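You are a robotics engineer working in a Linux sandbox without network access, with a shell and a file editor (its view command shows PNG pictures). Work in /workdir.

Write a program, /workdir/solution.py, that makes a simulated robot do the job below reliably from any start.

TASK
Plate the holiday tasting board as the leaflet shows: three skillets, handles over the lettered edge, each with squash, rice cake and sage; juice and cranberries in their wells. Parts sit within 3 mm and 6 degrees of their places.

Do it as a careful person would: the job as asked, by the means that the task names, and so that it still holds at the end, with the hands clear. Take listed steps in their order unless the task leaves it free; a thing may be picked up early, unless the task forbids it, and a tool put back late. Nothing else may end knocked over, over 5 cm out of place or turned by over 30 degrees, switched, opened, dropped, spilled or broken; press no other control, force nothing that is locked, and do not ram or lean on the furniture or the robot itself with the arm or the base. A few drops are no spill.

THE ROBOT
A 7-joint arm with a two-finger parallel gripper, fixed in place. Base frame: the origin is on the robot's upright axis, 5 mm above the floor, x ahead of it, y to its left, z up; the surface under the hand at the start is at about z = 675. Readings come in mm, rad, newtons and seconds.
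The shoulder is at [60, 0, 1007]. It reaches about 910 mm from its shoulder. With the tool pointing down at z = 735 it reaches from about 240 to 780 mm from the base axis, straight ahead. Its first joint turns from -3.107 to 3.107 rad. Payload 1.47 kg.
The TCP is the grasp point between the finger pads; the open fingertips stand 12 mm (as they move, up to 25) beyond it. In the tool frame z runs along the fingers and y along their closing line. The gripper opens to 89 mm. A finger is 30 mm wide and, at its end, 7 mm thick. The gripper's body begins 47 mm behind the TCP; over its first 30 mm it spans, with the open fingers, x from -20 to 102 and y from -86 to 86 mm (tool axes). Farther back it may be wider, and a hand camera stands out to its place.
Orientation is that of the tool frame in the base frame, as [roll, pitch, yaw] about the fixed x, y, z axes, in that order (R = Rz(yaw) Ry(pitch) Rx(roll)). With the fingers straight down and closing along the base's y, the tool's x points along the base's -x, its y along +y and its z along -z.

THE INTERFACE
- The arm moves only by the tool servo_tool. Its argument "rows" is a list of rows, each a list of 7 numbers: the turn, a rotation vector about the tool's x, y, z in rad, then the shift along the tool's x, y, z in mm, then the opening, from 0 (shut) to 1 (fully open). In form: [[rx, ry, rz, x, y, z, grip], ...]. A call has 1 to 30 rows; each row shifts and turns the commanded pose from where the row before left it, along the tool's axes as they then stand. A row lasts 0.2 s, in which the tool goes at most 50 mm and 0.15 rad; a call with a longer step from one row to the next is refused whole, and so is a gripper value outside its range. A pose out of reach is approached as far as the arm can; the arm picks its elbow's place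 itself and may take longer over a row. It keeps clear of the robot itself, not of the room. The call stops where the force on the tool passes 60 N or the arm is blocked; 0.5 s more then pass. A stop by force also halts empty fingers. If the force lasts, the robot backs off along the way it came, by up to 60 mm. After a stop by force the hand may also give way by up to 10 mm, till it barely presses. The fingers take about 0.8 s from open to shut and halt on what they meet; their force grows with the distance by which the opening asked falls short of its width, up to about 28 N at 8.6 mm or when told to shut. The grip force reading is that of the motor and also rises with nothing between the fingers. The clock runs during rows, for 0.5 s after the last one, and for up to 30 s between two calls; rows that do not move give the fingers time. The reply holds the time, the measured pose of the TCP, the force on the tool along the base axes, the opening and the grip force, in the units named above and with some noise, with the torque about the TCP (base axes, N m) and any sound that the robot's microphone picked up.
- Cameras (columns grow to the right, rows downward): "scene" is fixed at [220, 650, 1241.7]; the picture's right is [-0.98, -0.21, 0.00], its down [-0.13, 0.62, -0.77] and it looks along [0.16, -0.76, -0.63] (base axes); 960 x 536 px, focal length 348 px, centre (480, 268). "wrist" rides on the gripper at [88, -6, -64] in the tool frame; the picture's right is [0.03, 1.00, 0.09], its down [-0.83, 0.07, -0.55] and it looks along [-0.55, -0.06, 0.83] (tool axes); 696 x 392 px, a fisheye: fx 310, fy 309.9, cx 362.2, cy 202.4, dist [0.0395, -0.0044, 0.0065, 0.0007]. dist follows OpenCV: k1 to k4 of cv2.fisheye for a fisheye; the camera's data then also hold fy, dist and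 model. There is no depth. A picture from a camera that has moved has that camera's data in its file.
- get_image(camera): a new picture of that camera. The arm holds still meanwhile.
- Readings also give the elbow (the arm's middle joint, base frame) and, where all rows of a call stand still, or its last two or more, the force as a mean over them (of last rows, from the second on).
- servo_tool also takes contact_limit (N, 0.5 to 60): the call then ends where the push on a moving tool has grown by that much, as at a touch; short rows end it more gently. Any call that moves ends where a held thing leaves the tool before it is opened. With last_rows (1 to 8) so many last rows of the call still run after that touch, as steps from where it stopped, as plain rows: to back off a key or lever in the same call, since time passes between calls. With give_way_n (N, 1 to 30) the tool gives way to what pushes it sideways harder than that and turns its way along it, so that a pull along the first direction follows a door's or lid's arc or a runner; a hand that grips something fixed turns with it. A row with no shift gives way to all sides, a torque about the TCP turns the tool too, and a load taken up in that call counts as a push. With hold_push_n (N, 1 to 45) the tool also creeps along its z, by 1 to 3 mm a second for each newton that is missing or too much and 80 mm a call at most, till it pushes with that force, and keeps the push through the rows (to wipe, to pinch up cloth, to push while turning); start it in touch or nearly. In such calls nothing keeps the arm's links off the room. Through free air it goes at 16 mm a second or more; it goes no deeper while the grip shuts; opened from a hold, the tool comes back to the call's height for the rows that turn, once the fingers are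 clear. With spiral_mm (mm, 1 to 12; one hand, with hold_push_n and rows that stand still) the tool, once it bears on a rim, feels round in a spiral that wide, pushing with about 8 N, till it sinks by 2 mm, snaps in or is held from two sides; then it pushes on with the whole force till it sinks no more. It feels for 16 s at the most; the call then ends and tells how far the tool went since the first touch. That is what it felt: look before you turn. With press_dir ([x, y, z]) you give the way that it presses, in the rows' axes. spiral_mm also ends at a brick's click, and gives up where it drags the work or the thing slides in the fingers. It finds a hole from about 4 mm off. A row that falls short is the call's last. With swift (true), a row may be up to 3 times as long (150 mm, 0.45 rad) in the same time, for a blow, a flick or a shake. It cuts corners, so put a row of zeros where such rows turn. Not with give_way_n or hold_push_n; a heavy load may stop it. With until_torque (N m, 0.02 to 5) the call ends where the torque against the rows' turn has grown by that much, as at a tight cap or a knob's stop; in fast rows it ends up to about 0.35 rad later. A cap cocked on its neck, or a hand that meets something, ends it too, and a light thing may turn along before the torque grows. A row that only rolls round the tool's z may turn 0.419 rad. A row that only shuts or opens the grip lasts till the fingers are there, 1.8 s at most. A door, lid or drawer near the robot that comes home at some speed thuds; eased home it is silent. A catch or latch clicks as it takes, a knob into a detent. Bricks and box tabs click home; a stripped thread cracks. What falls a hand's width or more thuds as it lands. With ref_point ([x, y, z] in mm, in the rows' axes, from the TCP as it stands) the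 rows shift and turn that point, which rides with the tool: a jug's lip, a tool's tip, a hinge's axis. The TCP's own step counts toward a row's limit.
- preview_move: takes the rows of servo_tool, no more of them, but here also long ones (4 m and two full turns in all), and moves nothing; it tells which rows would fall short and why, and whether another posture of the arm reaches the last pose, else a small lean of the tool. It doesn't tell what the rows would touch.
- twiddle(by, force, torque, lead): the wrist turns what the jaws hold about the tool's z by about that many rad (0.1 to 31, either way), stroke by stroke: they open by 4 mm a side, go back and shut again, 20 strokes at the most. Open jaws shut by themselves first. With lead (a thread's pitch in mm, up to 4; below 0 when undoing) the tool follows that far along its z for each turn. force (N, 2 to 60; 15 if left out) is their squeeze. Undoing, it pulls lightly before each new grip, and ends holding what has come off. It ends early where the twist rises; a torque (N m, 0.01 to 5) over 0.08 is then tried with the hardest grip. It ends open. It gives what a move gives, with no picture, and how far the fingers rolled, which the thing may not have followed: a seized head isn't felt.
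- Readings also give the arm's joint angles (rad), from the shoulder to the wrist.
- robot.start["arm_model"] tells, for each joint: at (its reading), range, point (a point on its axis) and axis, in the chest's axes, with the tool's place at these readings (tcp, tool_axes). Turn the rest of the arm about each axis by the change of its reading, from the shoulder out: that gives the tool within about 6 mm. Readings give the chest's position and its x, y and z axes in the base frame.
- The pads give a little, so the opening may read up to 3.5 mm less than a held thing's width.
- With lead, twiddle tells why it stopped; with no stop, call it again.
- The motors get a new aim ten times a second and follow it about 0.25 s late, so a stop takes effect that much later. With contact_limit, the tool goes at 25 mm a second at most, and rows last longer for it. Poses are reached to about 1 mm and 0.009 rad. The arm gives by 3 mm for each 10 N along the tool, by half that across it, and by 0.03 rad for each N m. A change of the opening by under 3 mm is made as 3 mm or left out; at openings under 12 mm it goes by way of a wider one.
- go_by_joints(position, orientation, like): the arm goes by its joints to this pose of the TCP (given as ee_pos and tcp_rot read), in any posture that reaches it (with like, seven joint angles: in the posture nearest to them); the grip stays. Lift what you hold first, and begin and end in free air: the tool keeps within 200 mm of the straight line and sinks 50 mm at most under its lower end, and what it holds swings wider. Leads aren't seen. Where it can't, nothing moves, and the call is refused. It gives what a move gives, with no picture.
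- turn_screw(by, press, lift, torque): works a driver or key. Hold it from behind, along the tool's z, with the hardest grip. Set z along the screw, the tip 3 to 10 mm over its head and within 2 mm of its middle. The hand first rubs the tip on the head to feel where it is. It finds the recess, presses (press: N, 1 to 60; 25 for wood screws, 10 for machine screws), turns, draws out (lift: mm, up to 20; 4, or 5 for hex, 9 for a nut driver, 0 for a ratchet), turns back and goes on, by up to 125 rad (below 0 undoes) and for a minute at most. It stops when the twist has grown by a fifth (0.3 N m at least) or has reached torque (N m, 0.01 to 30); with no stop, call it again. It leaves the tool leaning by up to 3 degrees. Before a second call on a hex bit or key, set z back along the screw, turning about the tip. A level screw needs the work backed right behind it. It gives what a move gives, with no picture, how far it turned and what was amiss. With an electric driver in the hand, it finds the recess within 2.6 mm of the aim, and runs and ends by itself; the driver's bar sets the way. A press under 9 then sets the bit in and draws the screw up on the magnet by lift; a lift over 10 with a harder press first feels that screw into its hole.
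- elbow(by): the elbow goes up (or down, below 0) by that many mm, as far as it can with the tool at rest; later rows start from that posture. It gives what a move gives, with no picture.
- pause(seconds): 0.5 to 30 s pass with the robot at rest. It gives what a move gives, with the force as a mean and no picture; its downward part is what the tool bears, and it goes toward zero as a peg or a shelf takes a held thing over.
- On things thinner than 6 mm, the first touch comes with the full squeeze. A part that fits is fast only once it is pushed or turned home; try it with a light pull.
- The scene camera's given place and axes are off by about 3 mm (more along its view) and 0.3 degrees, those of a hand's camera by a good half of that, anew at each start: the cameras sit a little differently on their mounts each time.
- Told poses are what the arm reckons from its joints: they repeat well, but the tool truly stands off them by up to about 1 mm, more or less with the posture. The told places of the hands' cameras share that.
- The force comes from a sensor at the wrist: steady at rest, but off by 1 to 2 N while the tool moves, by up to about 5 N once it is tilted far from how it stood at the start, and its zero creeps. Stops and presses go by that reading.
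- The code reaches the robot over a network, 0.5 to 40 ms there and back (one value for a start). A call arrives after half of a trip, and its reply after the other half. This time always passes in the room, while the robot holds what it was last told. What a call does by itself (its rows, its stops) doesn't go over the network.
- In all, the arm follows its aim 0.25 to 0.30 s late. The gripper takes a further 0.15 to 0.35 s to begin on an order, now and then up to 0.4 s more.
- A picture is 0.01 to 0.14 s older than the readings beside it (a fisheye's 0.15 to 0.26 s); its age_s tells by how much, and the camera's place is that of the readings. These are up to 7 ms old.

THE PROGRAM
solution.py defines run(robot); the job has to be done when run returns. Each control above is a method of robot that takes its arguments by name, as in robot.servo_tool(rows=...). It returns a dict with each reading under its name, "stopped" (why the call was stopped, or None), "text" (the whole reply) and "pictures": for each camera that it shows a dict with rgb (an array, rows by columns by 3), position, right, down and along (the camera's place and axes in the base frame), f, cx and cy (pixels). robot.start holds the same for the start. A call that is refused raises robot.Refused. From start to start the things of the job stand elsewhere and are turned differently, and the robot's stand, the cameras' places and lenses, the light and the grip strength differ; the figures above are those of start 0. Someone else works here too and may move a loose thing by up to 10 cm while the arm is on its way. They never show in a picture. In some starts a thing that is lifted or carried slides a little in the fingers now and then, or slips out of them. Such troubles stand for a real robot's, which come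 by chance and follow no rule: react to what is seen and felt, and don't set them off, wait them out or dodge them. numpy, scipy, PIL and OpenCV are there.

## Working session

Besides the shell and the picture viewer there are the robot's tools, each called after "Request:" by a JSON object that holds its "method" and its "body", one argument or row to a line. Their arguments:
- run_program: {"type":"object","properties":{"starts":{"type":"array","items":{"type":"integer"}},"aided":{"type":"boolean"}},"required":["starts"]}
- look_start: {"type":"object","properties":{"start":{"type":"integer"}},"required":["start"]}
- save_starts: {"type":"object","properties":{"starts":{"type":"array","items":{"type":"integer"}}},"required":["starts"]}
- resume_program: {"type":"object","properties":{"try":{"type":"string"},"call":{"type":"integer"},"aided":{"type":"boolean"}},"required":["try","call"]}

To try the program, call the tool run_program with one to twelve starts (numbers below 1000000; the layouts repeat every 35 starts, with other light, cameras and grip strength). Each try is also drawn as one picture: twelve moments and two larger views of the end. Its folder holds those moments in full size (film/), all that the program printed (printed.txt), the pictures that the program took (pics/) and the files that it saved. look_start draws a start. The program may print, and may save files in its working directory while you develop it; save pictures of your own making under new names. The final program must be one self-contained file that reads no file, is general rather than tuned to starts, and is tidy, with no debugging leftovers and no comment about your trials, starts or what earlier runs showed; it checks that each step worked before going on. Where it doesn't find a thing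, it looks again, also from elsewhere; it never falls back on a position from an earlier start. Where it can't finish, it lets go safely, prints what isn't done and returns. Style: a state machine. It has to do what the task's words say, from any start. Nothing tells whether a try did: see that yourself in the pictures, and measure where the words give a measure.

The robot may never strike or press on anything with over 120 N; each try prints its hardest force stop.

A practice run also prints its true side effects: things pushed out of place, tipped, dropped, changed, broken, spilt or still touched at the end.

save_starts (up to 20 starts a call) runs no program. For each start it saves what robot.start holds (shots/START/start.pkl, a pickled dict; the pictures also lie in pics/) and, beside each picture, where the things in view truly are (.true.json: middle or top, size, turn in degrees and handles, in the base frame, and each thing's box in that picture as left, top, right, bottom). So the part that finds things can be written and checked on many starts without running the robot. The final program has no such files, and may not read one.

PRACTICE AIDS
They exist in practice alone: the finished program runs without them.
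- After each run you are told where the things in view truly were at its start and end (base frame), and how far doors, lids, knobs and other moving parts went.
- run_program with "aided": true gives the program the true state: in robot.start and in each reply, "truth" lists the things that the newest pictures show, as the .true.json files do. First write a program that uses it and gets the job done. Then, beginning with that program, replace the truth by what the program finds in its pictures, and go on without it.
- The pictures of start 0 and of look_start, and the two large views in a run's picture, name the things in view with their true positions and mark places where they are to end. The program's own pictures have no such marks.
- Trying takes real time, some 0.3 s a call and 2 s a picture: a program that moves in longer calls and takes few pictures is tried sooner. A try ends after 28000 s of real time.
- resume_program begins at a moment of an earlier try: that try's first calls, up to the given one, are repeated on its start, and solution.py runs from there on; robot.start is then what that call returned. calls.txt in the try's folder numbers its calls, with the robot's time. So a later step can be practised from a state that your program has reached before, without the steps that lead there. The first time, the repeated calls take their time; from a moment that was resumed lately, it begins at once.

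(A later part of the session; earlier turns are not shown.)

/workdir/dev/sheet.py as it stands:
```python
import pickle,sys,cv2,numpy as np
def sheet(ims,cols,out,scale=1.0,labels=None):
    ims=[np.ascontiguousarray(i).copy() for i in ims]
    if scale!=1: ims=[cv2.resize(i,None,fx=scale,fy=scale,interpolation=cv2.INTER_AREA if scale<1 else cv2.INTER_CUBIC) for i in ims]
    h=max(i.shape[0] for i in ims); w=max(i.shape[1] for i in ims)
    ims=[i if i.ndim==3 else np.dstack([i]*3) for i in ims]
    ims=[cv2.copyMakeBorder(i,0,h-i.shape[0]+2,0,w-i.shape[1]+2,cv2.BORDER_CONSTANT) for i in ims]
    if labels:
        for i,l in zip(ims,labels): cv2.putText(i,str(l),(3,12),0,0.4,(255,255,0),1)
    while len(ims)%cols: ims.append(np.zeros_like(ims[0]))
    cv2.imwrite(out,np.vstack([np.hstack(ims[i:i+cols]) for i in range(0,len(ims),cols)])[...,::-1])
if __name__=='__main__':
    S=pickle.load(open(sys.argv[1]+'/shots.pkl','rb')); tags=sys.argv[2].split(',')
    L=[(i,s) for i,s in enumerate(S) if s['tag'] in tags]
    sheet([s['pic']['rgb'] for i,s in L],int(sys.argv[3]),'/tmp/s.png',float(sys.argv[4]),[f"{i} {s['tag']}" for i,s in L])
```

```bash
cd /workdir; cp -r src /tmp/src_023; cd dev && python rep.py 023; grep -n -v "board_shift\|grip " ../runs/023_start18/log.txt | sed -n 25,230p | cut -c1-190
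```

```text
023_start13 board [-0.3 -0.5] | skil 0.8 1.0 1.5 | squa 0.9/0.3 1.4/1.4 1.1/1.6 | rice 0.7/1.0 0.5/1.0 0.2/1.0 | sage 0.5/1.0 1.3/1.0 0.2/0.0 | juic 0.7 1.1 1.2
   maxN {'squash': 7.2, 'rice': 20.1, 'sage': 3.3, 'cranberry': 2.1} redo [] lowers 21 grasps 19 boardFalse 0 sag 11.1 cpu 33.39
023_start17 board [ 0.1 -1.2] | skil 1.9 0.5 1.2 | squa 2.2/0.3 1.4/1.0 0.5/0.6 | rice 1.4/1.4 1.4/0.0 0.5/1.0 | sage 1.2/1.0 1.4/0.0 0.5/0.0 | juic 0.5 1.5 1.5
   maxN {'squash': 4.9, 'rice': 11.1, 'sage': 4.0, 'cranberry': 2.1} redo [] lowers 20 grasps 20 boardFalse 0 sag 5.88 cpu 32.58
023_start18 board [2.8 0. ] | skil 0.7 1.7 1.6 | squa 1.1/1.1 1.8/0.3 1.8/0.3 | rice 0.9/2.0 2.0/1.0 0.4/2.2 | sage 1.4/2.2 1.2/3.2 0.9/1.0 | juic 0.9 0.8 0.6
   maxN {'squash': 3.6, 'rice': 3.6, 'sage': 5.6, 'cranberry': 0.8} redo ['R:skillet 4.85', 'R:sage 2.89', 'R:sage 2.14', 'F:sage 3.23', 'R:sage 2.70', 'R:sage 3.69', 'F:squash 3.15', 'F:skillet 3.77', 'F:rice 4.74', 'F:sage 3.36', 'R:squash 2.57', 'R:rice 2.27'] lowers 38 grasps 45 boardFalse 5 sag 20.08 cpu 62.73
023_start4 board [-1.9 -0.4] | skil 1.0 0.6 1.2 2° | squa 1.2/1.0 1.3/1.3 1.5/1.6 | rice 1.5/1.0 1.4/1.0 1.5/0.0 | sage 1.5/0.0 1.3/1.0 1.5/1.0 | juic 0.4 1.3 0.8
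   maxN {'squash': 2.7, 'rice': 2.7, 'sage': 2.9, 'cranberry': 2.3} redo ['R:skillet 3.97'] lowers 29 grasps 20 boardFalse 0 sag 18.55 cpu 32.04
023_start9 board [-0.2  0.6] | skil 0.6 0.5 0.9 | squa 0.8/0.5 0.5/0.9 1.9/1.1 | rice 0.8/0.0 1.7/2.2 1.9/0.0 | sage 1.5/1.0 1.7/0.0 1.2/1.4 | juic 0.6 1.7 0.7
   maxN {'squash': 3.5, 'rice': 3.6, 'sage': 2.4, 'cranberry': 2.0} redo [] lowers 16 grasps 17 boardFalse 0 sag 0.82 cpu 31.49
25:    rice cake [544.5 409.6 703.2] [4.5 1.4 1.8]  tilt 0
26:    sage [458.5 467.6 703.2] [2.5 1.4 1.6] -1 tilt 0
27:    sage [382.5 449.6 703.2] [2.5 1.4 1.6] 1 tilt 0
28:    sage [534.5 485.6 703.2] [3.5 2.4 1.6] -1 tilt 0
29:CHOOSE call 44 shot 12 
30:LOOK call 44 shot 12 skillet
31:    seen [ 522.6 -115.   699.9] true [ 1.8 -0.6  2.1] -1 tilt 0 r 520 cost 0.87 [2.4 0.  0. ] [1.5 0.  0. ] 0
32:GRASP call 48 shot 13 skillet
33:    there 0.91 [ 0.7 -0.4  0. ]
35:    measure_held_skillet 11.85 [  0.5  -5.7 -13.8]
36:  !! Setback('the skillet does not stay level when held by its handle')
37:CHOOSE call 61 shot 15 
38:LOOK call 61 shot 15 skillet
39:    seen [ 380.  -126.4  699.9] true [ 3.1 -1.6  2.1] 0 tilt 0 r 348 cost 0.20 [-0.2  0.  -0.7] [-0.9  0.  -0.7] 0
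40:GRASP call 65 shot 16 skillet
41:    there 0.74 [-0.1 -1.   0. ]
42:    stop 70 stopped in row 7: the force on the tool changed by as much as was aske [399.9 -74.5 737.7] [0.2 0.1 1. ]
43:  !! Setback('the fingers met something on their way to the skillet')
44:CHOOSE call 71 shot 17 
45:LOOK call 71 shot 17 skillet
46:    seen [672.5 -65.3 699.9] true [1.7 0.5 2.1] 0 tilt 0 r 567 cost 1.63 [ 1.3  0.  -0.7] [ 1.   0.  -0.7] 0
47:GRASP call 75 shot 18 skillet
48:    there 0.83 [ 1.1 -0.9  0. ]
49:    stop 80 stopped in row 7: the force on the tool changed by as much as was aske [620.9 -45.6 737.2] [0.1 0.1 0.6]
50:  !! Setback('the fingers met something on their way to the skillet')
51:CHOOSE call 81 shot 19 
52:LOOK call 81 shot 19 skillet
53:    seen [ 380.8 -125.7  699.9] true [ 2.3 -2.3  2.1] 0 tilt 0 r 322 cost 0.47 [ 0.4  0.  -0.7] [-0.4  0.  -0.7] 0
54:GRASP call 85 shot 20 skillet
55:    there 0.67 [-0.3 -2.9  0. ]
56:    stop 90 stopped in row 8: the force on the tool changed by as much as was aske [372.2 -71.5 737.4] [-0.6 -0.1  2.9]
57:  !! Setback('the fingers met something on their way to the skillet')
58:CHOOSE call 91 shot 21 
59:LOOK call 91 shot 21 skillet
60:    seen [ 520.6 -114.9  699.9] true [ 2.4 -0.9  2.1] 0 tilt 0 r 432 cost 0.23 [ 1.   0.  -0.7] [-0.1  0.  -0.7] 0
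61:GRASP call 95 shot 22 skillet
62:    there 0.73 [ 0.3 -2.3  0. ]
63:    stop 100 stopped in row 7: the force on the tool changed by as much as was aske [481.9 -76.7 737.1] [ 0.3 -0.1  0.7]
64:  !! Setback('the fingers met something on their way to the skillet')
65:CHOOSE call 101 shot 23 
66:LOOK call 101 shot 23 skillet
67:    go_by_joints [-0.  -0.2 -0.   2.3 -0.   0.8 -0. ]
68:    seen [671.7 -63.8 699.9] true [ 2.5 -2.   2.1] -1 tilt 0 r 566 cost 1.80 [-1.8  0.   0.7] [-2.2  0.   0.7] 0
69:GRASP call 106 shot 24 skillet
70:    there 0.64 [-2.4 -1.2  0. ]
72:    width 5.50 5.70 ask -7.50 N 28.30
73:CARRY call 114 shot 25 skillet
75:    inhand [ -2.1   1.8 -13.3] 3 tilt 6 6.10 27.80
76:SET_DOWN call 116 shot 26 skillet
77:    stop 118 stopped in row 5: the force on the tool changed by as much as was aske [385.6 102.4 757.7] [ 0.2  0.  -3.1]
78:    lower [-0.2 -0.1  7.6] 27.50
79:    stop 121 stopped in row 8: the force on the tool changed by as much as was aske [388.7 101.9 753.3] [ 0.5 -0.4 -2.6]
80:    stop 123 stopped in row 5: the force on the tool changed by as much as was aske [388.4 102.  751.4] [ 0.3  0.  -2.1]
81:    stop 125 stopped in row 3: the force on the tool changed by as much as was aske [388.4 101.9 750.9] [ 0.5 -0.1 -2. ]
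82:    stop 127 stopped in row 3: the force on the tool changed by as much as was aske [387.9 101.6 752.5] [ 0.2 -0.8 -2.2]
83:    lower [-0.1 -0.9  2.4] 27.70
84:CHECK call 129 shot 26 skillet
86:    RESULT skillet True 1.08 2.30 [-0.3  1.   0. ] true [1.4 1.  1. ] 2 tilt 0
87:CHOOSE call 133 shot 27 
88:LOOK call 133 shot 27 skillet
89:    go_by_joints [-0.2 -0.2 -0.   2.3 -0.   0.8  0. ]
90:    seen [ 520.6 -114.4  699.9] true [ 2.8 -1.2  2.1] 0 tilt 0 r 519 cost 0.43 [-1.1  0.  -0.7] [-2.   0.  -0.7] 1
91:GRASP call 137 shot 28 skillet
92:    there 0.75 [-0.3  0.9  0. ]
94:    width 5.50 5.70 ask -7.50 N 27.80
95:CARRY call 145 shot 29 skillet
96:    stop 146 stopped in row 14: the held thing left the tool; the commanded pose is [582.   69.3 778.2] [-0.2  0.1  0. ]
97:  !! Setback('the skillet did not get there: stopped in row 14: the held thing left the tool; the commanded pose is now the measured one')
98:SEARCH call 148 shot 29 skillet
99:    find_stray ('skillet', array([535.2,  90.2, 722. ]), -20)
100:CHOOSE call 155 shot 31 
101:LOOK call 155 shot 31 skillet
102:    seen [534.3  89.4 722. ] true [  2.3   0.5 -15. ] 0 tilt 8 r 487 cost 0.12 [-0.1 -0.  -0.7] [ 0.2  0.  -0.7] 1
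103:GRASP call 158 shot 32 skillet
104:    there 0.35 [-0.1  2.2  0. ]
105:  !! Setback('the skillet is not under the fingers')
106:CHOOSE call 163 shot 33 
107:LOOK call 163 shot 33 skillet
108:    seen [534.1  89.2 722. ] true [  2.5   0.7 -15. ] 0 tilt 8 r 486 cost 0.12 [-0.1  0.  -0.7] [ 0.2  0.  -0.7] 1
109:GRASP call 167 shot 34 skillet
110:    stop 171 stopped in row 7: the force on the tool changed by as much as was aske [525.2 144.  759.4] [ 0.3 -0.2  0.4]
111:  !! Setback('the fingers met something on their way to the skillet')
112:CHOOSE call 172 shot 34 
113:LOOK call 172 shot 34 skillet
114:SEARCH call 176 shot 35 skillet
115:    find_stray ('skillet', array([534.1,  87.2, 714. ]), -22)
116:CHOOSE call 182 shot 37 
117:LOOK call 182 shot 37 skillet
118:    seen [533.7  88.4 714. ] true [ 1.9 -0.5  1. ] 1 tilt 0 r 453 cost 25.71 [1.1 0.  0. ] [1.5 0.  0. ] 1
119:GRASP call 185 shot 38 skillet
121:    measure_held_skillet 12.65 [  0.2  -5.9 -14.7]
122:    width 16.85 16.80 ask 3.85 N 27.70
123:CARRY call 193 shot 39 skillet
124:    measure_held_skillet 20.08 [  0.4 -10.5 -22.6]
125:    measure_held_skillet 17.66 [  0.4  -8.7 -20. ]
127:    inhand [  1.   -2.7 -28.7] 0 tilt 15 16.80 28.20
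128:SET_DOWN call 199 shot 42 skillet
129:    stop 200 stopped in row 4: the force on the tool changed by as much as was aske [531.3  19.4 771.2] [ 0.8  1.4 -1.7]
130:    lower [ 0.3 -0.5 21.5] 27.90
131:    stop 202 stopped in row 2: the force on the tool changed by as much as was aske [533.   19.8 771.2] [-0.4  0.4 -1.5]
132:    lower [-0.2 -0.1 21.5] 28.00
133:    stop 205 stopped in row 9: the force on the tool changed by as much as was aske [531.1  21.8 752. ] [ 0.3  0.1 -2.1]
134:    lower [ 0.1 -0.3  2.3] 28.00
135:CHECK call 207 shot 42 skillet
137:    RESULT skillet True 1.19 0.12 [-0.9 -0.8  0. ] true [1.1 0.5 1. ] 0 tilt 0
138:CHOOSE call 211 shot 43 
139:LOOK call 211 shot 43 skillet
140:    seen [ 382.6 -129.   699.9] true [ 1.5 -0.9  2.1] 0 tilt 0 r 304 cost 2.39 [ 1.   0.  -0.7] [ 0.3  0.  -0.7] 2
141:GRASP call 214 shot 44 skillet
142:    there 0.47 [-0.3 -0.7  0. ]
143:    stop 219 stopped in row 8: the force on the tool changed by as much as was aske [350.  -86.  737.6] [ 0.3 -0.1  0.2]
144:  !! Setback('the fingers met something on their way to the skillet')
145:CHOOSE call 220 shot 45 
146:LOOK call 220 shot 45 skillet
147:    seen [ 387.7 -131.9  699.9] true [ 0.7 -1.   2.1] 0 tilt 0 r 332 cost 2.80 [-2.8  0.   0.7] [2.9 0.  0.7] 2
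148:GRASP call 225 shot 46 skillet
149:    there 0.56 [0.2 0.8 0. ]
151:    width 5.50 5.70 ask -7.50 N 27.10
152:CARRY call 233 shot 47 skillet
154:  !! Setback('the board is not where it was')
155:SET_ASIDE call 237 shot 48 skillet
156:CARRY call 237 shot 48 skillet
157:    inhand [ -1.9   2.5 -11.4] 0 tilt 6 5.70 27.40
158:SET_DOWN call 239 shot 48 skillet
159:    stop 241 stopped in row 13: the force on the tool changed by as much as was ask [ 446.5 -126.8  734. ] [ 0.5 -0.1 -0.8]
160:    lower [-0.3  0.1 -2.5] 26.90
161:CHOOSE call 243 shot 48 
162:FIND_BOARD call 243 shot 48 skillet
163:    go_by_joints [ 0.2 -0.2 -0.   2.3 -0.   0.8  0. ]
165:CHOOSE call 248 shot 49 
166:LOOK call 248 shot 49 skillet
167:    seen [ 473.4 -165.6  699.9] true [ 1.9 -1.5  2.1] 0 tilt 0 r 403 cost 0.26 [ 1.   0.  -0.7] [-0.3  0.  -0.7] 2
168:GRASP call 251 shot 50 skillet
169:    there 0.68 [ 0.8 -3.4  0. ]
170:    stop 256 stopped in row 8: the force on the tool changed by as much as was aske [ 441.5 -121.3  737.2] [ 0.4 -0.3  0.7]
171:  !! Setback('the fingers met something on their way to the skillet')
172:CHOOSE call 257 shot 51 
173:LOOK call 257 shot 51 skillet
174:    seen [ 474.  -166.4  699.9] true [ 1.2 -0.7  2.1] 0 tilt 0 r 395 cost 0.97 [ 1.5  0.  -0.7] [ 0.3  0.  -0.7] 2
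175:GRASP call 261 shot 52 skillet
176:    there 0.49 [1.4 0.1 0. ]
177:    stop 266 stopped in row 7: the force on the tool changed by as much as was aske [ 424.4 -144.   738.1] [ 0.3 -0.1  1.2]
178:  !! Setback('the fingers met something on their way to the skillet')
179:CHOOSE call 267 shot 53 
180:LOOK call 267 shot 53 skillet
181:    seen [ 478.4 -166.3  699.9] true [ 0.9 -1.8  2.1] 0 tilt 0 r 417 cost 1.41 [-2.5  0.   0.7] [2.6 0.  0.7] 2
182:GRASP call 272 shot 54 skillet
183:    there 0.63 [ 0.2 -0.2  0. ]
185:    width 5.50 5.70 ask -7.50 N 27.30
186:CARRY call 280 shot 55 skillet
187:    inhand [ 2.4  3.1 -7.5] 1 tilt 4 5.70 27.30
188:SET_DOWN call 282 shot 55 skillet
189:    lower [-0.3 -0.1 -0.1] 27.90
191:CHECK call 286 shot 55 skillet
193:    RESULT skillet False 4.85 0.56 [1.  4.8 0. ] true [2.3 3.8 1. ] 1 tilt 0
194:CHOOSE call 290 shot 56 
195:LOOK call 290 shot 56 skillet
196:    seen [633.8  84.5 714. ] true [ 1.5 -0.2  1. ] 1 tilt 0 r 573 cost 25.70 [1.5 0.  0. ] [1.5 0.  0. ] 2
197:GRASP call 293 shot 57 skillet
198:    there 0.91 [ 0.5 -0.6  0. ]
200:    measure_held_skillet 7.56 [ 0.1 -3.5 -8.9]
201:    width 16.85 16.80 ask 3.85 N 27.90
202:CARRY call 302 shot 59 skillet
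203:    measure_held_skillet 7.97 [ 0.2 -4.  -9.4]
205:    inhand [0.7 0.6 1. ] 0 tilt 0 16.80 28.10
206:SET_DOWN call 306 shot 61 skillet
207:    stop 308 stopped in row 5: the force on the tool changed by as much as was aske [630.7  19.2 757.3] [ 0.1  0.  -2.4]
208:    lower [-0.1 -0.4  8.3] 27.80
209:    stop 311 stopped in row 6: the force on the tool changed by as much as was aske [633.2  19.3 757.5] [-0.1  0.2 -2.1]
210:    lower [ 0.2 -0.3  8.5] 27.70
211:    stop 314 stopped in row 11: the force on the tool changed by as much as was ask [631.2  21.6 749.8] [ 0.2  0.5 -2. ]
212:    lower [ 0.4 -0.2  0.8] 28.00
213:CHECK call 316 shot 61 skillet
215:    RESULT skillet True 0.94 0.46 [-0.5 -0.8  0. ] true [1.5 1.1 1. ] 0 tilt 0
216:CHOOSE call 320 shot 62 
217:LOOK call 320 shot 62 squash
218:    go_by_joints [ 0.7 -0.2 -0.   2.3 -0.   0.8  0. ]
219:    seen [393.2 303.4 703.2] true [1.8 1.6 1.8]  tilt 0 r 451 cost 4.79 [0.6 0.  0. ] [0.8 0.  0. ] 0
220:GRASP call 324 shot 63 squash
221:    there 0.95 [-0.1 -1.6  0. ]
223:    width 46.86 46.80 ask 45.76 N 3.60
224:CARRY call 332 shot 64 squash
226:    inhand [2.1 0.8 2.2]  tilt 0 46.80 3.70
227:SET_DOWN call 334 shot 65 squash
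228:    stop 336 stopped in row 16: the force on the tool changed by as much as was ask [433.9  88.7 753.5] [ 0.2  0.4 -0.1]
229:    lower [-0.4  0.2 -0.4] 4.10
230:CHECK call 338 shot 65 squash
232:    RESULT squash True 1.41 0.00 [ 0.2 -1.  -0. ] true [1.8 1.2 1. ]  tilt 0
233:CHOOSE call 342 shot 66 
234:LOOK call 342 shot 66 squash
235:    seen [487.7 334.3 703.2] true [2.3 0.7 1.8]  tilt 0 r 543 cost 4.66 [0.4 0.  0. ] [1.1 0.  0. ] 1
236:GRASP call 345 shot 67 squash
237:    there 1.00 [-0.4 -1.7  0. ]
239:    width 46.86 46.80 ask 45.76 N 2.70
240:CARRY call 353 shot 68 squash
242:    inhand [1.9 1.  1.9]  tilt 0 46.80 2.30
243:SET_DOWN call 355 shot 69 squash
244:    lower [-0.  -0.2  0. ] 2.20
245:CHECK call 359 shot 69 squash
247:    RESULT squash True 1.63 0.00 [-0.2 -1.6 -0. ] true [ 1.3 -0.3  1. ]  tilt 0
248:CHOOSE call 363 shot 70 
249:LOOK call 363 shot 70 squash
250:    seen [557.9 348.2 703.2] true [2.1 1.8 1.8]  tilt 0 r 608 cost 4.81 [0.7 0.  0. ] [1.1 0.  0. ] 2
251:GRASP call 366 shot 71 squash
252:    there 0.98 [-0.1 -1.3  0. ]
254:    width 46.86 46.80 ask 45.76 N 2.20
```

```bash
cd /workdir/dev && sed -n 1,24p ../runs/023_start18/log.txt | cut -c1-200; grep -n -v "grip " ../runs/023_start18/log.txt | sed -n '270,$p' | grep -v "^[0-9]*:CHOOSE\|there\|width\|go_by" | cut -c1-170 | head -150
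```

```text
SURVEY call 0 shot 0 
    go_by_joints [ 0.4 -0.3 -0.   2.   0.   1.2  0. ]
    find_table 703.90
    find_board 0.64 [533.7 113.4 723.9] -1.50 313.60
CALIBRATE call 22 shot 7 
    calibrate 7 [534.5 111.6 724.1] -1.94 311.27 [1.  3.1 0.6] [5.3 2.2 3. ] 0.41
    stop 41 stopped in row 19: the force on the tool changed by as much as was ask [581.9 131.9 747.3] [-0.4  0.   0.7]
    stop 43 stopped in row 11: the force on the tool changed by as much as was ask [581.5 131.8 747.3] [0.1 0.1 0.1]
    calibrate 7 [534.5 111.6 722. ] -1.97 311.72 [0.7 2.2 2.1] [3.4 3.  3.4] 0.47
TAKE_STOCK call 44 shot 12 
    measure_tall 86.40
    find_leaflet [781.5 124.7 699.9] -6.27 428.00
    squash [486.5 333.6 703.2] [3.5 1.4 1.8]  tilt 0
    squash [556.5 347.6 703.2] [3.5 2.4 1.8]  tilt 0
    squash [392.5 303.6 703.2] [2.5 1.4 1.8]  tilt 0
    juice bottle [ 468.5 -300.4  699.9] [ 2.5 -0.6  2.1]  tilt 0
    skillet [ 520.5 -114.4  699.9] [ 3.8 -1.2  2.1] 0 tilt 0
    juice bottle [ 432.5 -222.4  699.9] [ 2.5 -0.6  2.1]  tilt 0
    skillet [670.5 -64.4 699.9] [ 3.7 -0.5  2.1] 0 tilt 0
    skillet [ 380.5 -126.4  699.9] [ 2.5 -1.6  2.1] 0 tilt 0
    juice bottle [ 582.5 -302.4  699.9] [ 3.5 -1.6  2.1]  tilt 0
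    cranberry pot [ 732.5 -208.4  699.9] -
    rice cake [464.5 397.6 703.2] [3.5 2.4 1.8]  tilt 0
    rice cake [382.5 357.6 703.2] [1.5 1.4 1.8]  tilt 0
282:    board_shift [-0.7  1.9  0. ] 0.96
283:    RESULT rice cake True 1.84 0.00 [ 1.7 -0.7  0. ] true [4.1 0.8 0.9]  tilt 0
285:LOOK call 413 shot 78 rice cake
286:    seen [465.9 398.1 703.2] true [2.1 1.9 1.8]  tilt 0 r 569 cost 0.06 [-0.5  0.   0. ] [0. 0. 0.] 1
287:GRASP call 416 shot 79 rice cake
291:CARRY call 424 shot 80 rice cake
292:    board_shift [-1.4  2.6  0. ] 0.86
293:    inhand [ 1.5 -0.1  1.6]  tilt 0 35.30 2.70
294:SET_DOWN call 426 shot 81 rice cake
295:    stop 428 stopped in row 18: the force on the tool changed by as much as was ask [533.8  86.1 768. ] [ 0.  -0.3  0.3]
296:    lower [ 0.1  0.5 -0.4] 2.10
297:CHECK call 430 shot 81 rice cake
298:    board_shift None 0.43
299:    RESULT rice cake True 1.29 0.00 [-0.8 -0.5  0. ] true [ 2.3 -0.3  0.9]  tilt 0
301:FIND_BOARD call 434 shot 82 rice cake
302:    board_shift None 0.97
303:    board_shift None 0.92
304:    find_moved_board [533.2 115.  722. ] -1.82
305:    board_shift [ 0.4 -0.8  0. ] 0.89
307:LOOK call 443 shot 85 rice cake
308:    seen [546.6 409.4 703.2] true [2.4 1.6 1.8]  tilt 0 r 636 cost 0.06 [-0.2  0.   0. ] [0.3 0.  0. ] 2
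309:GRASP call 446 shot 86 rice cake
313:CARRY call 454 shot 87 rice cake
314:    inhand [2.3 0.9 1.9]  tilt 0 35.30 2.70
315:SET_DOWN call 455 shot 87 rice cake
316:    stop 457 stopped in row 19: the force on the tool changed by as much as was ask [632.3  85.2 767.6] [-0.1 -0.2  0.4]
317:    stop 459 stopped in row 6: the force on the tool changed by as much as was aske [632.5  85.3 767.5] [-0.2 -0.1  0.3]
318:    stop 461 stopped in row 6: the force on the tool changed by as much as was aske [632.3  84.6 767.5] [-0.2  0.   0.3]
319:    stop 463 stopped in row 6: the force on the tool changed by as much as was aske [632.5  84.7 767.4] [-0.3 -0.1  0.1]
320:    lower [ 0.9 -0.2 -0.9] 2.40
321:CHECK call 465 shot 87 rice cake
322:    board_shift [ 0.8 -0.8  0. ] 0.97
323:    RESULT rice cake True 0.82 0.00 [-0.5  0.5  0. ] true [1.9 0.8 0.9]  tilt 0
325:LOOK call 469 shot 88 sage
326:    seen [382.7 449.1 703.2] true [2.3 1.9 1.6] -1 tilt 0 r 553 cost 0.22 [-0.8  0.   0. ] [0.5 0.  0. ] 0
327:GRASP call 472 shot 89 sage
331:CARRY call 480 shot 90 sage
332:    board_shift [ 1.3 -0.9  0. ] 0.61
333:    inhand [1.9 0.7 0.8] 0 tilt 0 10.10 3.60
334:SET_DOWN call 482 shot 91 sage
335:    stop 484 stopped in row 19: the force on the tool changed by as much as was ask [433.7  91.1 786.6] [0.  0.  0.5]
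336:    lower [ 0.5 -0.1 -1.2] 3.40
337:CHECK call 486 shot 91 sage
338:    board_shift [ 1.5 -1.7  0. ] 0.92
339:    RESULT sage True 1.49 0.55 [-0.3  1.5  0. ] true [2.2 2.  0.2] 1 tilt 0
341:LOOK call 490 shot 92 sage
343:    seen [459.3 467.6 703.2] true [1.7 1.4 1.6] -1 tilt 0 r 615 cost 0.18 [-0.6  0.   0. ] [0.6 0.  0. ] 1
344:GRASP call 494 shot 93 sage
348:CARRY call 502 shot 94 sage
349:    board_shift [ 0.4 -1.4  0. ] 0.85
350:    inhand [2.4 0.6 1.8] 0 tilt 1 10.10 4.40
351:SET_DOWN call 504 shot 95 sage
352:    stop 506 stopped in row 17: the force on the tool changed by as much as was ask [530.6  87.9 786.8] [-0.1  0.1  0.6]
353:    stop 508 stopped in row 6: the force on the tool changed by as much as was aske [530.7  87.8 786.6] [0.  0.1 0.3]
354:    stop 510 stopped in row 7: the force on the tool changed by as much as was aske [530.9  87.9 786.4] [-0.1  0.1  0.6]
355:    stop 512 stopped in row 6: the force on the tool changed by as much as was aske [530.7  88.2 786.8] [0.1 0.2 0.3]
356:    lower [-1.3  0.1 -1.5] 4.90
357:CHECK call 514 shot 95 sage
358:    board_shift [ 0.6 -0.2  0. ] 0.92
359:    RESULT sage False 2.89 0.08 [-2.6  1.4  0. ] true [0.3 1.4 0.2] 0 tilt 0
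361:LOOK call 518 shot 96 sage
362:    seen [530.3  89.  753.6] true [2.7 0.  0.2] -1 tilt 0 r 479 cost 0.12 [0.6 0.  0. ] [0.6 0.  0. ] 1
363:GRASP call 521 shot 97 sage
367:CARRY call 529 shot 98 sage
368:    board_shift [ 0.4 -1.2  0. ] 0.84
369:    inhand [ 2.3 -0.1  0.2] 0 tilt 0 10.10 1.30
370:SET_DOWN call 531 shot 99 sage
371:    stop 533 stopped in row 19: the force on the tool changed by as much as was ask [531.6  87.9 786.7] [0.  0.1 0.4]
372:    lower [ 0.   0.4 -1.1] 2.10
373:CHECK call 535 shot 99 sage
374:    board_shift [ 0.8 -0.3  0. ] 0.95
375:    RESULT sage False 2.14 0.14 [-1.7  1.2  0. ] true [1.1 1.5 0.2] 0 tilt 0
377:LOOK call 539 shot 100 sage
378:    seen [531.3  88.4 753.6] true [2.7 0.6 0.2] 0 tilt 0 r 480 cost 0.11 [0.6 0.  0. ] [0.6 0.  0. ] 1
379:GRASP call 542 shot 101 sage
383:CARRY call 550 shot 102 sage
384:    board_shift [ 0.1 -1.4  0. ] 0.81
385:    inhand [2.6 1.1 0.6] 0 tilt 0 10.10 2.80
386:SET_DOWN call 552 shot 103 sage
387:    stop 554 stopped in row 18: the force on the tool changed by as much as was ask [532.6  88.1 787.8] [0.1 0.1 0.2]
388:    lower [ 0.3  0.1 -0.4] 3.00
389:CHECK call 556 shot 103 sage
390:    board_shift [ 0.7 -0.1  0. ] 0.92
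391:    RESULT sage True 1.55 0.04 [-0.7  1.4  0. ] true [2.  1.5 0.2] 0 tilt 0
393:LOOK call 560 shot 104 sage
394:    seen [535.5 485.8 703.2] true [2.5 2.2 1.6] -1 tilt 0 r 680 cost 0.15 [-0.4  0.   0. ] [0.6 0.  0. ] 2
395:GRASP call 563 shot 105 sage
399:CARRY call 571 shot 106 sage
400:    board_shift [-0.8 -1.   0. ] 0.66
401:    inhand [3.  0.7 1.9] 0 tilt 0 10.10 2.00
402:SET_DOWN call 573 shot 107 sage
403:    stop 575 stopped in row 21: the force on the tool changed by as much as was ask [632.9  84.7 784.7] [0.  0.1 0.1]
404:    stop 577 stopped in row 6: the force on the tool changed by as much as was aske [632.9  84.9 784.3] [0.  0.2 0.8]
405:    lower [ 0.6 -0.4 -4.1] 1.30
406:CHECK call 583 shot 107 sage
407:    board_shift [ 0.8 -0.2  0. ] 0.99
408:    RESULT sage True 1.04 0.67 [0.1 0.6 0. ] true [2.8 0.7 0.2] 0 tilt 0
410:LOOK call 587 shot 108 cranberry pot
411:    seen [ 732.8 -208.8  699.9] true - r 704 cost 0.90 [-0.4  0.1  0. ] [-1.1  0.1 -0. ] 0
412:GRASP call 590 shot 109 cranberry pot
416:CARRY call 598 shot 110 cranberry pot
417:    board_shift [-0.1 -0.5  0. ] 0.87
418:    inhand - 49.10 1.10
419:SET_DOWN call 600 shot 111 cranberry pot
420:    stop 602 stopped in row 21: the force on the tool changed by as much as was ask [630.1 164.4 755.7] [ 0.2  0.1 -0.1]
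421:    lower [ 0.5 -0.2 -2.2] 1.00
422:CHECK call 604 shot 111 cranberry pot
423:    board_shift [ 0.5 -0.4  0. ] 0.91
424:    RESULT cranberry pot True 0.83 0.00 [-0.2 -0.8 -0. ] true -
426:LOOK call 608 shot 112 juice bottle
427:    seen [ 432.4 -223.4  699.9] true [2.6 0.4 2.1]  tilt 0 r 434 cost 0.10 [0. 0. 0.] [-0.9  0.   0. ] 0
428:GRASP call 611 shot 113 juice bottle
432:CARRY call 619 shot 114 juice bottle
433:    board_shift [-0.5 -0.9  0. ] 0.59
434:    inhand [ 1.7 -0.1  1.3]  tilt 1 18.90 28.20
435:SET_DOWN call 621 shot 115 juice bottle
436:    stop 623 stopped in row 11: the force on the tool changed by as much as was ask [535.9 168.5 811.1] [0.4 0.2 0.2]
437:    lower [ 0.5 -0.4 -0.6] 27.80
438:CHECK call 625 shot 115 juice bottle
439:    board_shift [ 0.9 -1.6  0. ] 0.95
440:    RESULT juice bottle True 1.24 0.00 [-0.3  1.2  0. ] true [2.6 1.6 1. ]  tilt 0
442:LOOK call 629 shot 116 juice bottle
443:    seen [ 468.1 -300.2  699.9] true [ 2.9 -0.8  2.1]  tilt 0 r 507 cost 0.11 [0.9 0.  0. ] [-0.2  0.   0. ] 1
444:GRASP call 632 shot 117 juice bottle
448:CARRY call 640 shot 118 juice bottle
449:    board_shift [-0.1 -1.7  0. ] 0.59
450:    inhand [2.8 0.8 0.4]  tilt 0 18.90 28.20
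451:SET_DOWN call 642 shot 119 juice bottle
452:    stop 644 stopped in row 10: the force on the tool changed by as much as was ask [475.  170.9 812.6] [0.2 0.2 0.5]
453:    lower [ 0.4 -0.   0.5] 28.00
454:CHECK call 646 shot 119 juice bottle
455:    board_shift [ 1.1 -2.3  0. ] 0.96
456:    RESULT juice bottle True 0.26 0.00 [0.2 0.1 0. ] true [3.2 1.1 1. ]  tilt 0
458:LOOK call 650 shot 120 juice bottle
459:    seen [ 584.3 -304.9  699.9] true [1.7 0.9 2.1]  tilt 0 r 606 cost 0.11 [0. 0. 0.] [-1.  0.  0.] 2
460:GRASP call 653 shot 121 juice bottle
464:CARRY call 661 shot 122 juice bottle
465:    board_shift [0.2 0.  0. ] 0.60
466:    inhand [1.4 1.2 2.6]  tilt 1 18.90 27.80
467:SET_DOWN call 664 shot 123 juice bottle
468:    stop 666 stopped in row 7: the force on the tool changed by as much as was aske [416.4 173.1 816.9] [ 0.1  0.1 -1.1]
469:    stop 668 stopped in row 8: the force on the tool changed by as much as was aske [416.7 173.7 811.5] [ 0.4 -0.3  0. ]
470:    stop 670 stopped in row 4: the force on the tool changed by as much as was aske [416.8 173.4 811.3] [0.  0.1 0.1]
471:    stop 672 stopped in row 4: the force on the tool changed by as much as was aske [416.1 173.4 811.3] [ 0.5  0.4 -0.7]
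472:    lower [ 1.   0.1 -1.9] 28.20
473:CHECK call 674 shot 123 juice bottle
474:    board_shift [ 1.3 -0.8  0. ] 0.95
475:    RESULT juice bottle True 1.26 0.00 [-1.2  0.4  0. ] true [1.8 0.4 1. ]  tilt 0
477:INSPECT call 678 shot 124 
478:FIND_BOARD call 678 shot 124 
```

```bash
cd /workdir/dev && cat lib.py; for r in 13 4 17; do echo == $r; grep -v "board_shift\|grip \|CHOOSE\|go_by" ../runs/023_start$r/log.txt | awk '/LOOK/{f=1} /LOOK.*squash/{exit} f' | cut -c1-170; done
```

```text
import pickle,sys,time,glob
sys.path.insert(0,'/workdir/dev')
from sheet import sheet
for f in sorted(glob.glob('/workdir/src/*.py')): exec(compile(open(f).read(),f,'exec'))
np.set_printoptions(precision=2,suppress=True,linewidth=200)
NAMES={SKILLET:'skillet',SQUASH:'squash',RICE:'rice',SAGE:'sage',BOTTLE:'bottle',POT:'pot'}
def load(run):
    return pickle.load(open(f'/workdir/runs/{run}/shots.pkl','rb'))
def mkview(s,mount=Pose()):
    T=Pose(s['p'],s['R']); return View(s['pic'],mount,[T@h for h in hand_shapes(s['opening'])])
def truepose(k,t,wide):
    P=upright([*t['centre'][:2],t['foot_top_z'][0]+(0.8 if k is SAGE else 0)],np.radians(t['yaw']))
    return P@Pose([0,21.8*wide,0]) if k is SKILLET else P
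def torgb(c):
    l,r,y=np.moveaxis(c,-1,0); g=l-(r-y)/3
    return np.clip(np.exp(np.stack([g+r,g,g-y],-1))-8,0,255).astype(np.uint8)
def state(s):
    """world and view of a logged shot"""
    w=s['world']; W=World(); P=lambda q:None if q is None else Pose(*q); K={k.name:k for k in KINDS+[FALLEN]}
    W.__dict__.update(w,board=P(w['board']),leaflet=P(w['leaflet']),parts=[Part(K[n],P(p),well,placed,held) for n,p,well,placed,held in w['parts']])
    return W,mkview(s,P(s['mount']))
def sweeps(sel=slice(None)):
    import os
    for f in sorted(glob.glob('/tmp/sw/*.pkl'))[sel]:
        sw,first=pickle.load(open(f,'rb')); W,_=state(first)
        yield os.path.basename(f)[:-4],W,[mkview(s,Pose(*first['mount'])) for s in sw],max((s['truth'] or [] for s in sw),key=len)
== 13
LOOK call 47 shot 13 skillet
    seen [ 258.1 -415.2  752.9] true [ 0.6 -0.3  0.1] 0 tilt 0 r 471 cost 0.63 [-1.8  0.1  0. ] [-0.3  0.1  0. ] 0
GRASP call 51 shot 14 skillet
    there 0.88 [-0. -0.  0.]
    measure_held_skillet 11.10 [  0.3  -5.  -14.6]
  !! Setback('the skillet does not stay level when held by its handle')
LOOK call 64 shot 16 skillet
    seen [ 574.  -438.7  752.9] true [-0.3 -0.5  0.1] 0 tilt 0 r 635 cost 0.60 [ 0.8  0.  -0.7] [-1.4  0.  -0.7] 0
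GRASP call 68 shot 17 skillet
    there 0.48 [-1.  -1.7  0. ]
    width 5.50 6.00 ask -7.50 N 27.10
CARRY call 76 shot 18 skillet
    inhand [ 2.3 -0.6 -8.1] 1 tilt 3 6.00 27.50
SET_DOWN call 78 shot 19 skillet
    stop 80 stopped in row 6: the force on the tool changed by as much as was aske [512.4 -43.1 812. ] [ 0.7 -1.2 -2.5]
    stop 82 stopped in row 5: the force on the tool changed by as much as was aske [511.8 -43.1 812. ] [ 0.6 -1.4 -2.3]
    stop 84 stopped in row 5: the force on the tool changed by as much as was aske [511.8 -43.1 811.8] [ 0.7 -0.9 -2.4]
    stop 86 stopped in row 5: the force on the tool changed by as much as was aske [511.1 -42.9 811.9] [ 0.6 -0.9 -2.2]
    lower [ 0.1 -0.2  6.5] 28.20
    stop 89 stopped in row 6: the force on the tool changed by as much as was aske [513.8 -42.3 812.2] [ 0.7 -1.1 -2. ]
    stop 91 stopped in row 5: the force on the tool changed by as much as was aske [513.9 -42.6 812.3] [ 0.7 -0.9 -2.2]
    stop 93 stopped in row 4: the force on the tool changed by as much as was aske [513.1 -42.7 812.2] [ 0.6 -1.1 -2.3]
    lower [-0.1  0.   6.8] 27.50
    stop 96 stopped in row 6: the force on the tool changed by as much as was aske [511.4 -40.8 812. ] [ 0.6 -1.3 -2.1]
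    lower [ 0.4 -0.3  6.6] 27.60
    lower [0.2 0.2 0. ] 27.30
CHECK call 101 shot 19 skillet
    RESULT skillet True 1.40 0.25 [1.4 0.1 0. ] true [ 0.6 -0.2  0.4] 1 tilt 0
LOOK call 105 shot 20 skillet
    seen [ 410.1 -423.5  752.9] true [ 0.  -1.3  0.1] 0 tilt 0 r 573 cost 0.71 [-0.5  0.  -0.7] [-2.5  0.  -0.7] 1
GRASP call 108 shot 21 skillet
    there 0.52 [-2.5  1.   0. ]
    width 5.50 5.50 ask -7.50 N 27.80
CARRY call 116 shot 22 skillet
    inhand [ 0.6 -2.4 -8. ] -1 tilt 3 6.00 27.30
SET_DOWN call 118 shot 23 skillet
    stop 120 stopped in row 9: the force on the tool changed by as much as was aske [ 417.  -212.6  809.1] [ 0.7  2.6 -2.3]
    stop 122 stopped in row 4: the force on the tool changed by as much as was aske [ 417.2 -212.6  808.7] [-1.1  2.7 -1.1]
    lower [-0.5  0.4  2.7] 27.50
    stop 125 stopped in row 6: the force on the tool changed by as much as was aske [ 420.1 -213.3  813.1] [ 0.5  0.7 -2.3]
    lower [ 0.2 -0.3  7.1] 27.00
    stop 128 stopped in row 9: the force on the tool changed by as much as was aske [ 417.4 -212.6  808.9] [-0.2  3.  -0.9]
    lower [-0.3  0.4  2.9] 27.60
CHECK call 130 shot 23 skillet
    RESULT skillet True 0.83 0.34 [ 0.6 -0.6  0. ] true [-0.2 -1.3  0.4] 0 tilt 0
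LOOK call 134 shot 24 skillet
    seen [ 258.6 -414.6  752.9] true [0.1 0.1 0.1] 0 tilt 0 r 408 cost 0.56 [-1.1  0.   0.7] [0.9 0.  0.7] 2
GRASP call 138 shot 25 skillet
    there 0.54 [ 2.3 -0.9  0. ]
    width 5.50 6.00 ask -7.50 N 27.50
CARRY call 146 shot 26 skillet
    inhand [-0.6 -3.  -8.4] 1 tilt 3 6.00 27.60
SET_DOWN call 148 shot 27 skillet
    lower [0.4 0.5 0.2] 27.40
CHECK call 152 shot 27 skillet
    RESULT skillet True 1.71 0.93 [ 0.9 -1.5  0. ] true [-0.1 -1.9  0.4] 1 tilt 0
== 4
LOOK call 50 shot 14 skillet
    seen [ 418.4 -275.   733.8] true [-1.6 -0.5 -0.8] 0 tilt 0 r 393 cost 0.61 [-0.3  0.   0. ] [-0.3  0.   0. ] 0
GRASP call 54 shot 15 skillet
    there 0.93 [ 0.1 -1.2  0. ]
    measure_held_skillet 13.41 [  0.2  -5.  -15.9]
  !! Setback('the skillet does not stay level when held by its handle')
LOOK call 67 shot 17 skillet
    seen [ 543.  -142.1  733.8] true [-0.2 -1.4 -0.8] 0 tilt 0 r 459 cost 0.43 [ 2.1  0.  -0.7] [-0.1  0.  -0.7] 0
GRASP call 71 shot 18 skillet
    there 0.24 [-0.9  1.9  0. ]
  !! Setback('the skillet is not under the fingers')
LOOK call 76 shot 19 skillet
    seen [ 655.8 -213.   733.8] true [-0.9 -1.  -0.8] 0 tilt 0 r 641 cost 1.19 [0.2 0.  0.7] [1.6 0.  0.7] 0
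GRASP call 80 shot 20 skillet
    there 0.52 [-1.1 -0.1  0. ]
    width 5.50 5.50 ask -7.50 N 19.30
CARRY call 88 shot 21 skillet
    inhand [  2.6   0.8 -23. ] 0 tilt 9 6.10 19.80
SET_DOWN call 91 shot 22 skillet
    stop 93 stopped in row 7: the force on the tool changed by as much as was aske [518.6 188.8 788.5] [-0.8  0.  -2.3]
    lower [-0.3  0.1  5.8] 19.70
    stop 96 stopped in row 5: the force on the tool changed by as much as was aske [520.9 189.  790.7] [-1.   0.2 -2.7]
    lower [-0.2  0.3  8. ] 19.60
    stop 99 stopped in row 6: the force on the tool changed by as much as was aske [518.8 188.9 788.5] [-0.6  0.  -3.5]
    lower [-0.1  0.2  5.8] 19.40
CHECK call 101 shot 22 skillet
    RESULT skillet False 3.97 0.20 [3.7 1.4 0. ] true [ 1.9  0.6 -9.3] 0 tilt 8
LOOK call 105 shot 23 skillet
    seen [474.3 170.4 747.3] true [-1.  -1.  -9.3] 0 tilt 8 r 390 cost 25.45 [-0.3  0.   0. ] [-0.3  0.   0. ] 0
GRASP call 108 shot 24 skillet
    there 0.60 [ 0.5 -0.1  0. ]
    measure_held_skillet 2.48 [0.6 2.9 2.9]
    width 17.07 17.10 ask 4.07 N 19.80
CARRY call 117 shot 26 skillet
    measure_held_skillet 18.55 [  0.   -5.9 -22. ]
    inhand [ -3.9  -1.3 -31.1] 0 tilt 11 17.10 19.80
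SET_DOWN call 121 shot 28 skillet
    stop 123 stopped in row 5: the force on the tool changed by as much as was aske [402.7 158.  791.3] [ 0.6  0.  -0.7]
    lower [-0.4  0.   8.4] 20.20
    stop 126 stopped in row 5: the force on the tool changed by as much as was aske [404.1 157.6 792.1] [ 0.4  0.1 -1.1]
    stop 128 stopped in row 4: the force on the tool changed by as much as was aske [404.4 158.2 793.9] [ 0.4  0.3 -1.7]
    stop 130 stopped in row 3: the force on the tool changed by as much as was aske [404.7 158.  795.8] [ 0.1  0.3 -1.3]
    lower [-0.6  0.  12.9] 20.50
    stop 133 stopped in row 4: the force on the tool changed by as much as was aske [403.2 159.6 791.8] [ 1.3 -0.7 -0.9]
    lower [ 0.1 -0.6  8.9] 19.80
    stop 136 stopped in row 5: the force on the tool changed by as much as was aske [403.2 158.6 791.7] [ 1.2 -0.3 -1.9]
    lower [ 0.1 -0.4  8.8] 20.00
    stop 138 stopped in row 2: the force on the tool changed by as much as was aske [401.5 158.2 806.2] [ 0.8 -0.8  0.1]
    lower [ 0.6  0.2 23.3] 19.90
    stop 141 stopped in row 5: the force on the tool changed by as much as was aske [403.  157.9 791.4] [-0.2 -0.3 -0.2]
    lower [-0.1 -0.1  8.5] 20.00
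CHECK call 143 shot 28 skillet
    RESULT skillet True 0.40 0.22 [-0.2  0.4  0. ] true [-1.6 -0.5 -0.3] 0 tilt 0
LOOK call 147 shot 29 skillet
    seen [ 418.5 -274.1  733.8] true [-0.7 -1.4 -0.8] 0 tilt 0 r 443 cost 0.36 [-0.1  0.   0.7] [0.1 0.  0.7] 1
GRASP call 150 shot 30 skillet
    there 0.43 [0.3 0.1 0. ]
    width 5.50 5.50 ask -7.50 N 18.80
CARRY call 158 shot 31 skillet
    inhand [ 0.2 -2.7 -8. ] 0 tilt 4 5.50 18.70
SET_DOWN call 160 shot 32 skillet
    stop 162 stopped in row 9: the force on the tool changed by as much as was aske [495.5  17.3 788.1] [-0.7 -0.3 -2.7]
    lower [-0.1  0.2  3.9] 19.20
    stop 165 stopped in row 7: the force on the tool changed by as much as was aske [498.   17.3 789.6] [-0.4 -0.3 -3.2]
    lower [0.2 0.2 5.4] 19.40
    stop 170 stopped in row 3: the force on the tool changed by as much as was aske [495.4  19.1 786.2] [-1.   0.  -3.3]
    lower [-0.2 -0.2  2. ] 19.90
CHECK call 172 shot 32 skillet
    RESULT skillet True 0.96 1.63 [0.9 0.4 0. ] true [-1.  -1.1 -0.3] 2 tilt 0
LOOK call 176 shot 33 skillet
    seen [ 543.4 -141.8  733.8] true [-0.6 -1.7 -0.8] 0 tilt 0 r 549 cost 1.81 [1.1 0.  0.7] [-0.5  0.   0.7] 2
GRASP call 179 shot 34 skillet
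    width 5.50 5.50 ask -7.50 N 19.70
CARRY call 186 shot 34 skillet
    inhand [-1.5 -1.6 -8.9] -2 tilt 4 5.50 19.30
SET_DOWN call 188 shot 35 skillet
    lower [ 0.6 -0.2  0.4] 19.80
CHECK call 196 shot 35 skillet
    RESULT skillet True 1.52 1.95 [ 1.  -1.2  0. ] true [-0.7 -2.2 -0.3] -2 tilt 0
== 17
LOOK call 47 shot 13 skillet
    seen [341.   82.2 692. ] true [-0.4 -1.2  0. ] 1 tilt 0 r 311 cost 0.90 [2. 0. 0.] [-0.3  0.   0. ] 0
GRASP call 51 shot 14 skillet
    there 0.08 [-7.1  5.8  0. ]
  !! Setback('the skillet is not under the fingers')
LOOK call 56 shot 15 skillet
    seen [437.5 -76.3 692. ] true [-0.3 -0.1  0. ] 0 tilt 0 r 395 cost 0.79 [1.8 0.  0. ] [-0.3  0.   0. ] 0
GRASP call 60 shot 16 skillet
    there 0.91 [-0.1  0.2  0. ]
    measure_held_skillet 5.88 [-0.1 -1.7 -6.9]
  !! Setback('the skillet does not stay level when held by its handle')
LOOK call 73 shot 18 skillet
    seen [646.5 -62.  692. ] true [-0.8  0.   0. ] 0 tilt 0 r 559 cost 0.49 [-0.6  0.   0.7] [-1.   0.   0.7] 0
GRASP call 77 shot 19 skillet
    there 0.34 [-1.4 -2.7  0. ]
  !! Setback('the skillet is not under the fingers')
LOOK call 82 shot 20 skillet
    seen [437.9 -76.8 692. ] true [-0.7 -0.6  0. ] 1 tilt 0 r 355 cost 0.54 [ 2.6  0.  -0.7] [ 0.4  0.  -0.7] 0
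GRASP call 87 shot 21 skillet
    there 0.17 [-2.2  0.7  0. ]
  !! Setback('the skillet is not under the fingers')
LOOK call 92 shot 22 skillet
LOOK call 96 shot 23 skillet
    seen [338.1 170.1 692. ] true [-0.1 -0.5  0. ] 0 tilt 0 r 342 cost 0.88 [-0.4  0.  -0.7] [-2.1  0.  -0.7] 0
GRASP call 99 shot 24 skillet
    there 0.56 [-0.9 -0.9  0. ]
    width 5.50 5.60 ask -7.50 N 21.30
CARRY call 107 shot 25 skillet
    inhand [ 2.8  0.3 -8.5] 0 tilt 3 5.60 21.80
SET_DOWN call 109 shot 26 skillet
    stop 111 stopped in row 8: the force on the tool changed by as much as was aske [514.7 266.3 744.2] [-0.3  0.2 -2.3]
    stop 113 stopped in row 5: the force on the tool changed by as much as was aske [514.3 266.1 744.2] [-0.3  0.1 -2.7]
    stop 115 stopped in row 5: the force on the tool changed by as much as was aske [514.3 266.3 744.3] [-0.3  0.3 -2.9]
    stop 117 stopped in row 5: the force on the tool changed by as much as was aske [514.2 265.6 743.6] [-0.1  0.2 -2.7]
    lower [0.2 0.3 3.6] 21.40
    stop 120 stopped in row 8: the force on the tool changed by as much as was aske [515.9 265.8 744.4] [-0.2  0.2 -2.3]
    lower [-0.3  0.5  4.4] 21.40
    stop 123 stopped in row 8: the force on the tool changed by as much as was aske [514.4 267.8 744.9] [ 0.2  0.1 -2.7]
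    lower [0.4 0.3 4.9] 21.70
    lower [ 0.1  0.3 -0.5] 21.80
CHECK call 128 shot 26 skillet
    RESULT skillet True 1.23 0.21 [0.7 1.  0. ] true [0.6 0.7 0.2] 0 tilt 0
LOOK call 132 shot 27 skillet
    seen [646.2 -61.8 692. ] true [-0.5 -0.2  0. ] 0 tilt 0 r 559 cost 0.47 [-0.6  0.   0.7] [-0.8  0.   0.7] 1
GRASP call 136 shot 28 skillet
    width 5.50 5.60 ask -7.50 N 22.20
CARRY call 143 shot 28 skillet
    inhand [-1.5 -2.4 -8. ] 0 tilt 4 5.60 21.30
SET_DOWN call 145 shot 29 skillet
    stop 147 stopped in row 8: the force on the tool changed by as much as was aske [465.5 126.4 743.2] [ 0.  -0.1 -3. ]
    lower [-0.2 -0.   2.9] 21.60
    lower [0.3 0.5 0.9] 21.10
CHECK call 158 shot 29 skillet
    RESULT skillet True 1.07 0.83 [ 1.  -0.3  0. ] true [ 0.5 -0.5  0.2] 1 tilt 0
LOOK call 162 shot 30 skillet
    seen [437.9 -76.6 692. ] true [-0.7 -0.7  0. ] 0 tilt 0 r 436 cost 0.39 [1.4 0.  0.7] [-0.   0.   0.7] 2
GRASP call 166 shot 31 skillet
    width 5.50 5.60 ask -7.50 N 21.20
CARRY call 173 shot 31 skillet
    inhand [-0.4 -3.  -2.3] -1 tilt 2 5.60 21.70
SET_DOWN call 175 shot 32 skillet
    lower [-0.5  0.4  0.3] 21.80
CHECK call 181 shot 32 skillet
    RESULT skillet True 0.91 0.79 [ 0.3 -0.9  0. ] true [ 0.1 -1.6  0.2] -1 tilt 0
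```

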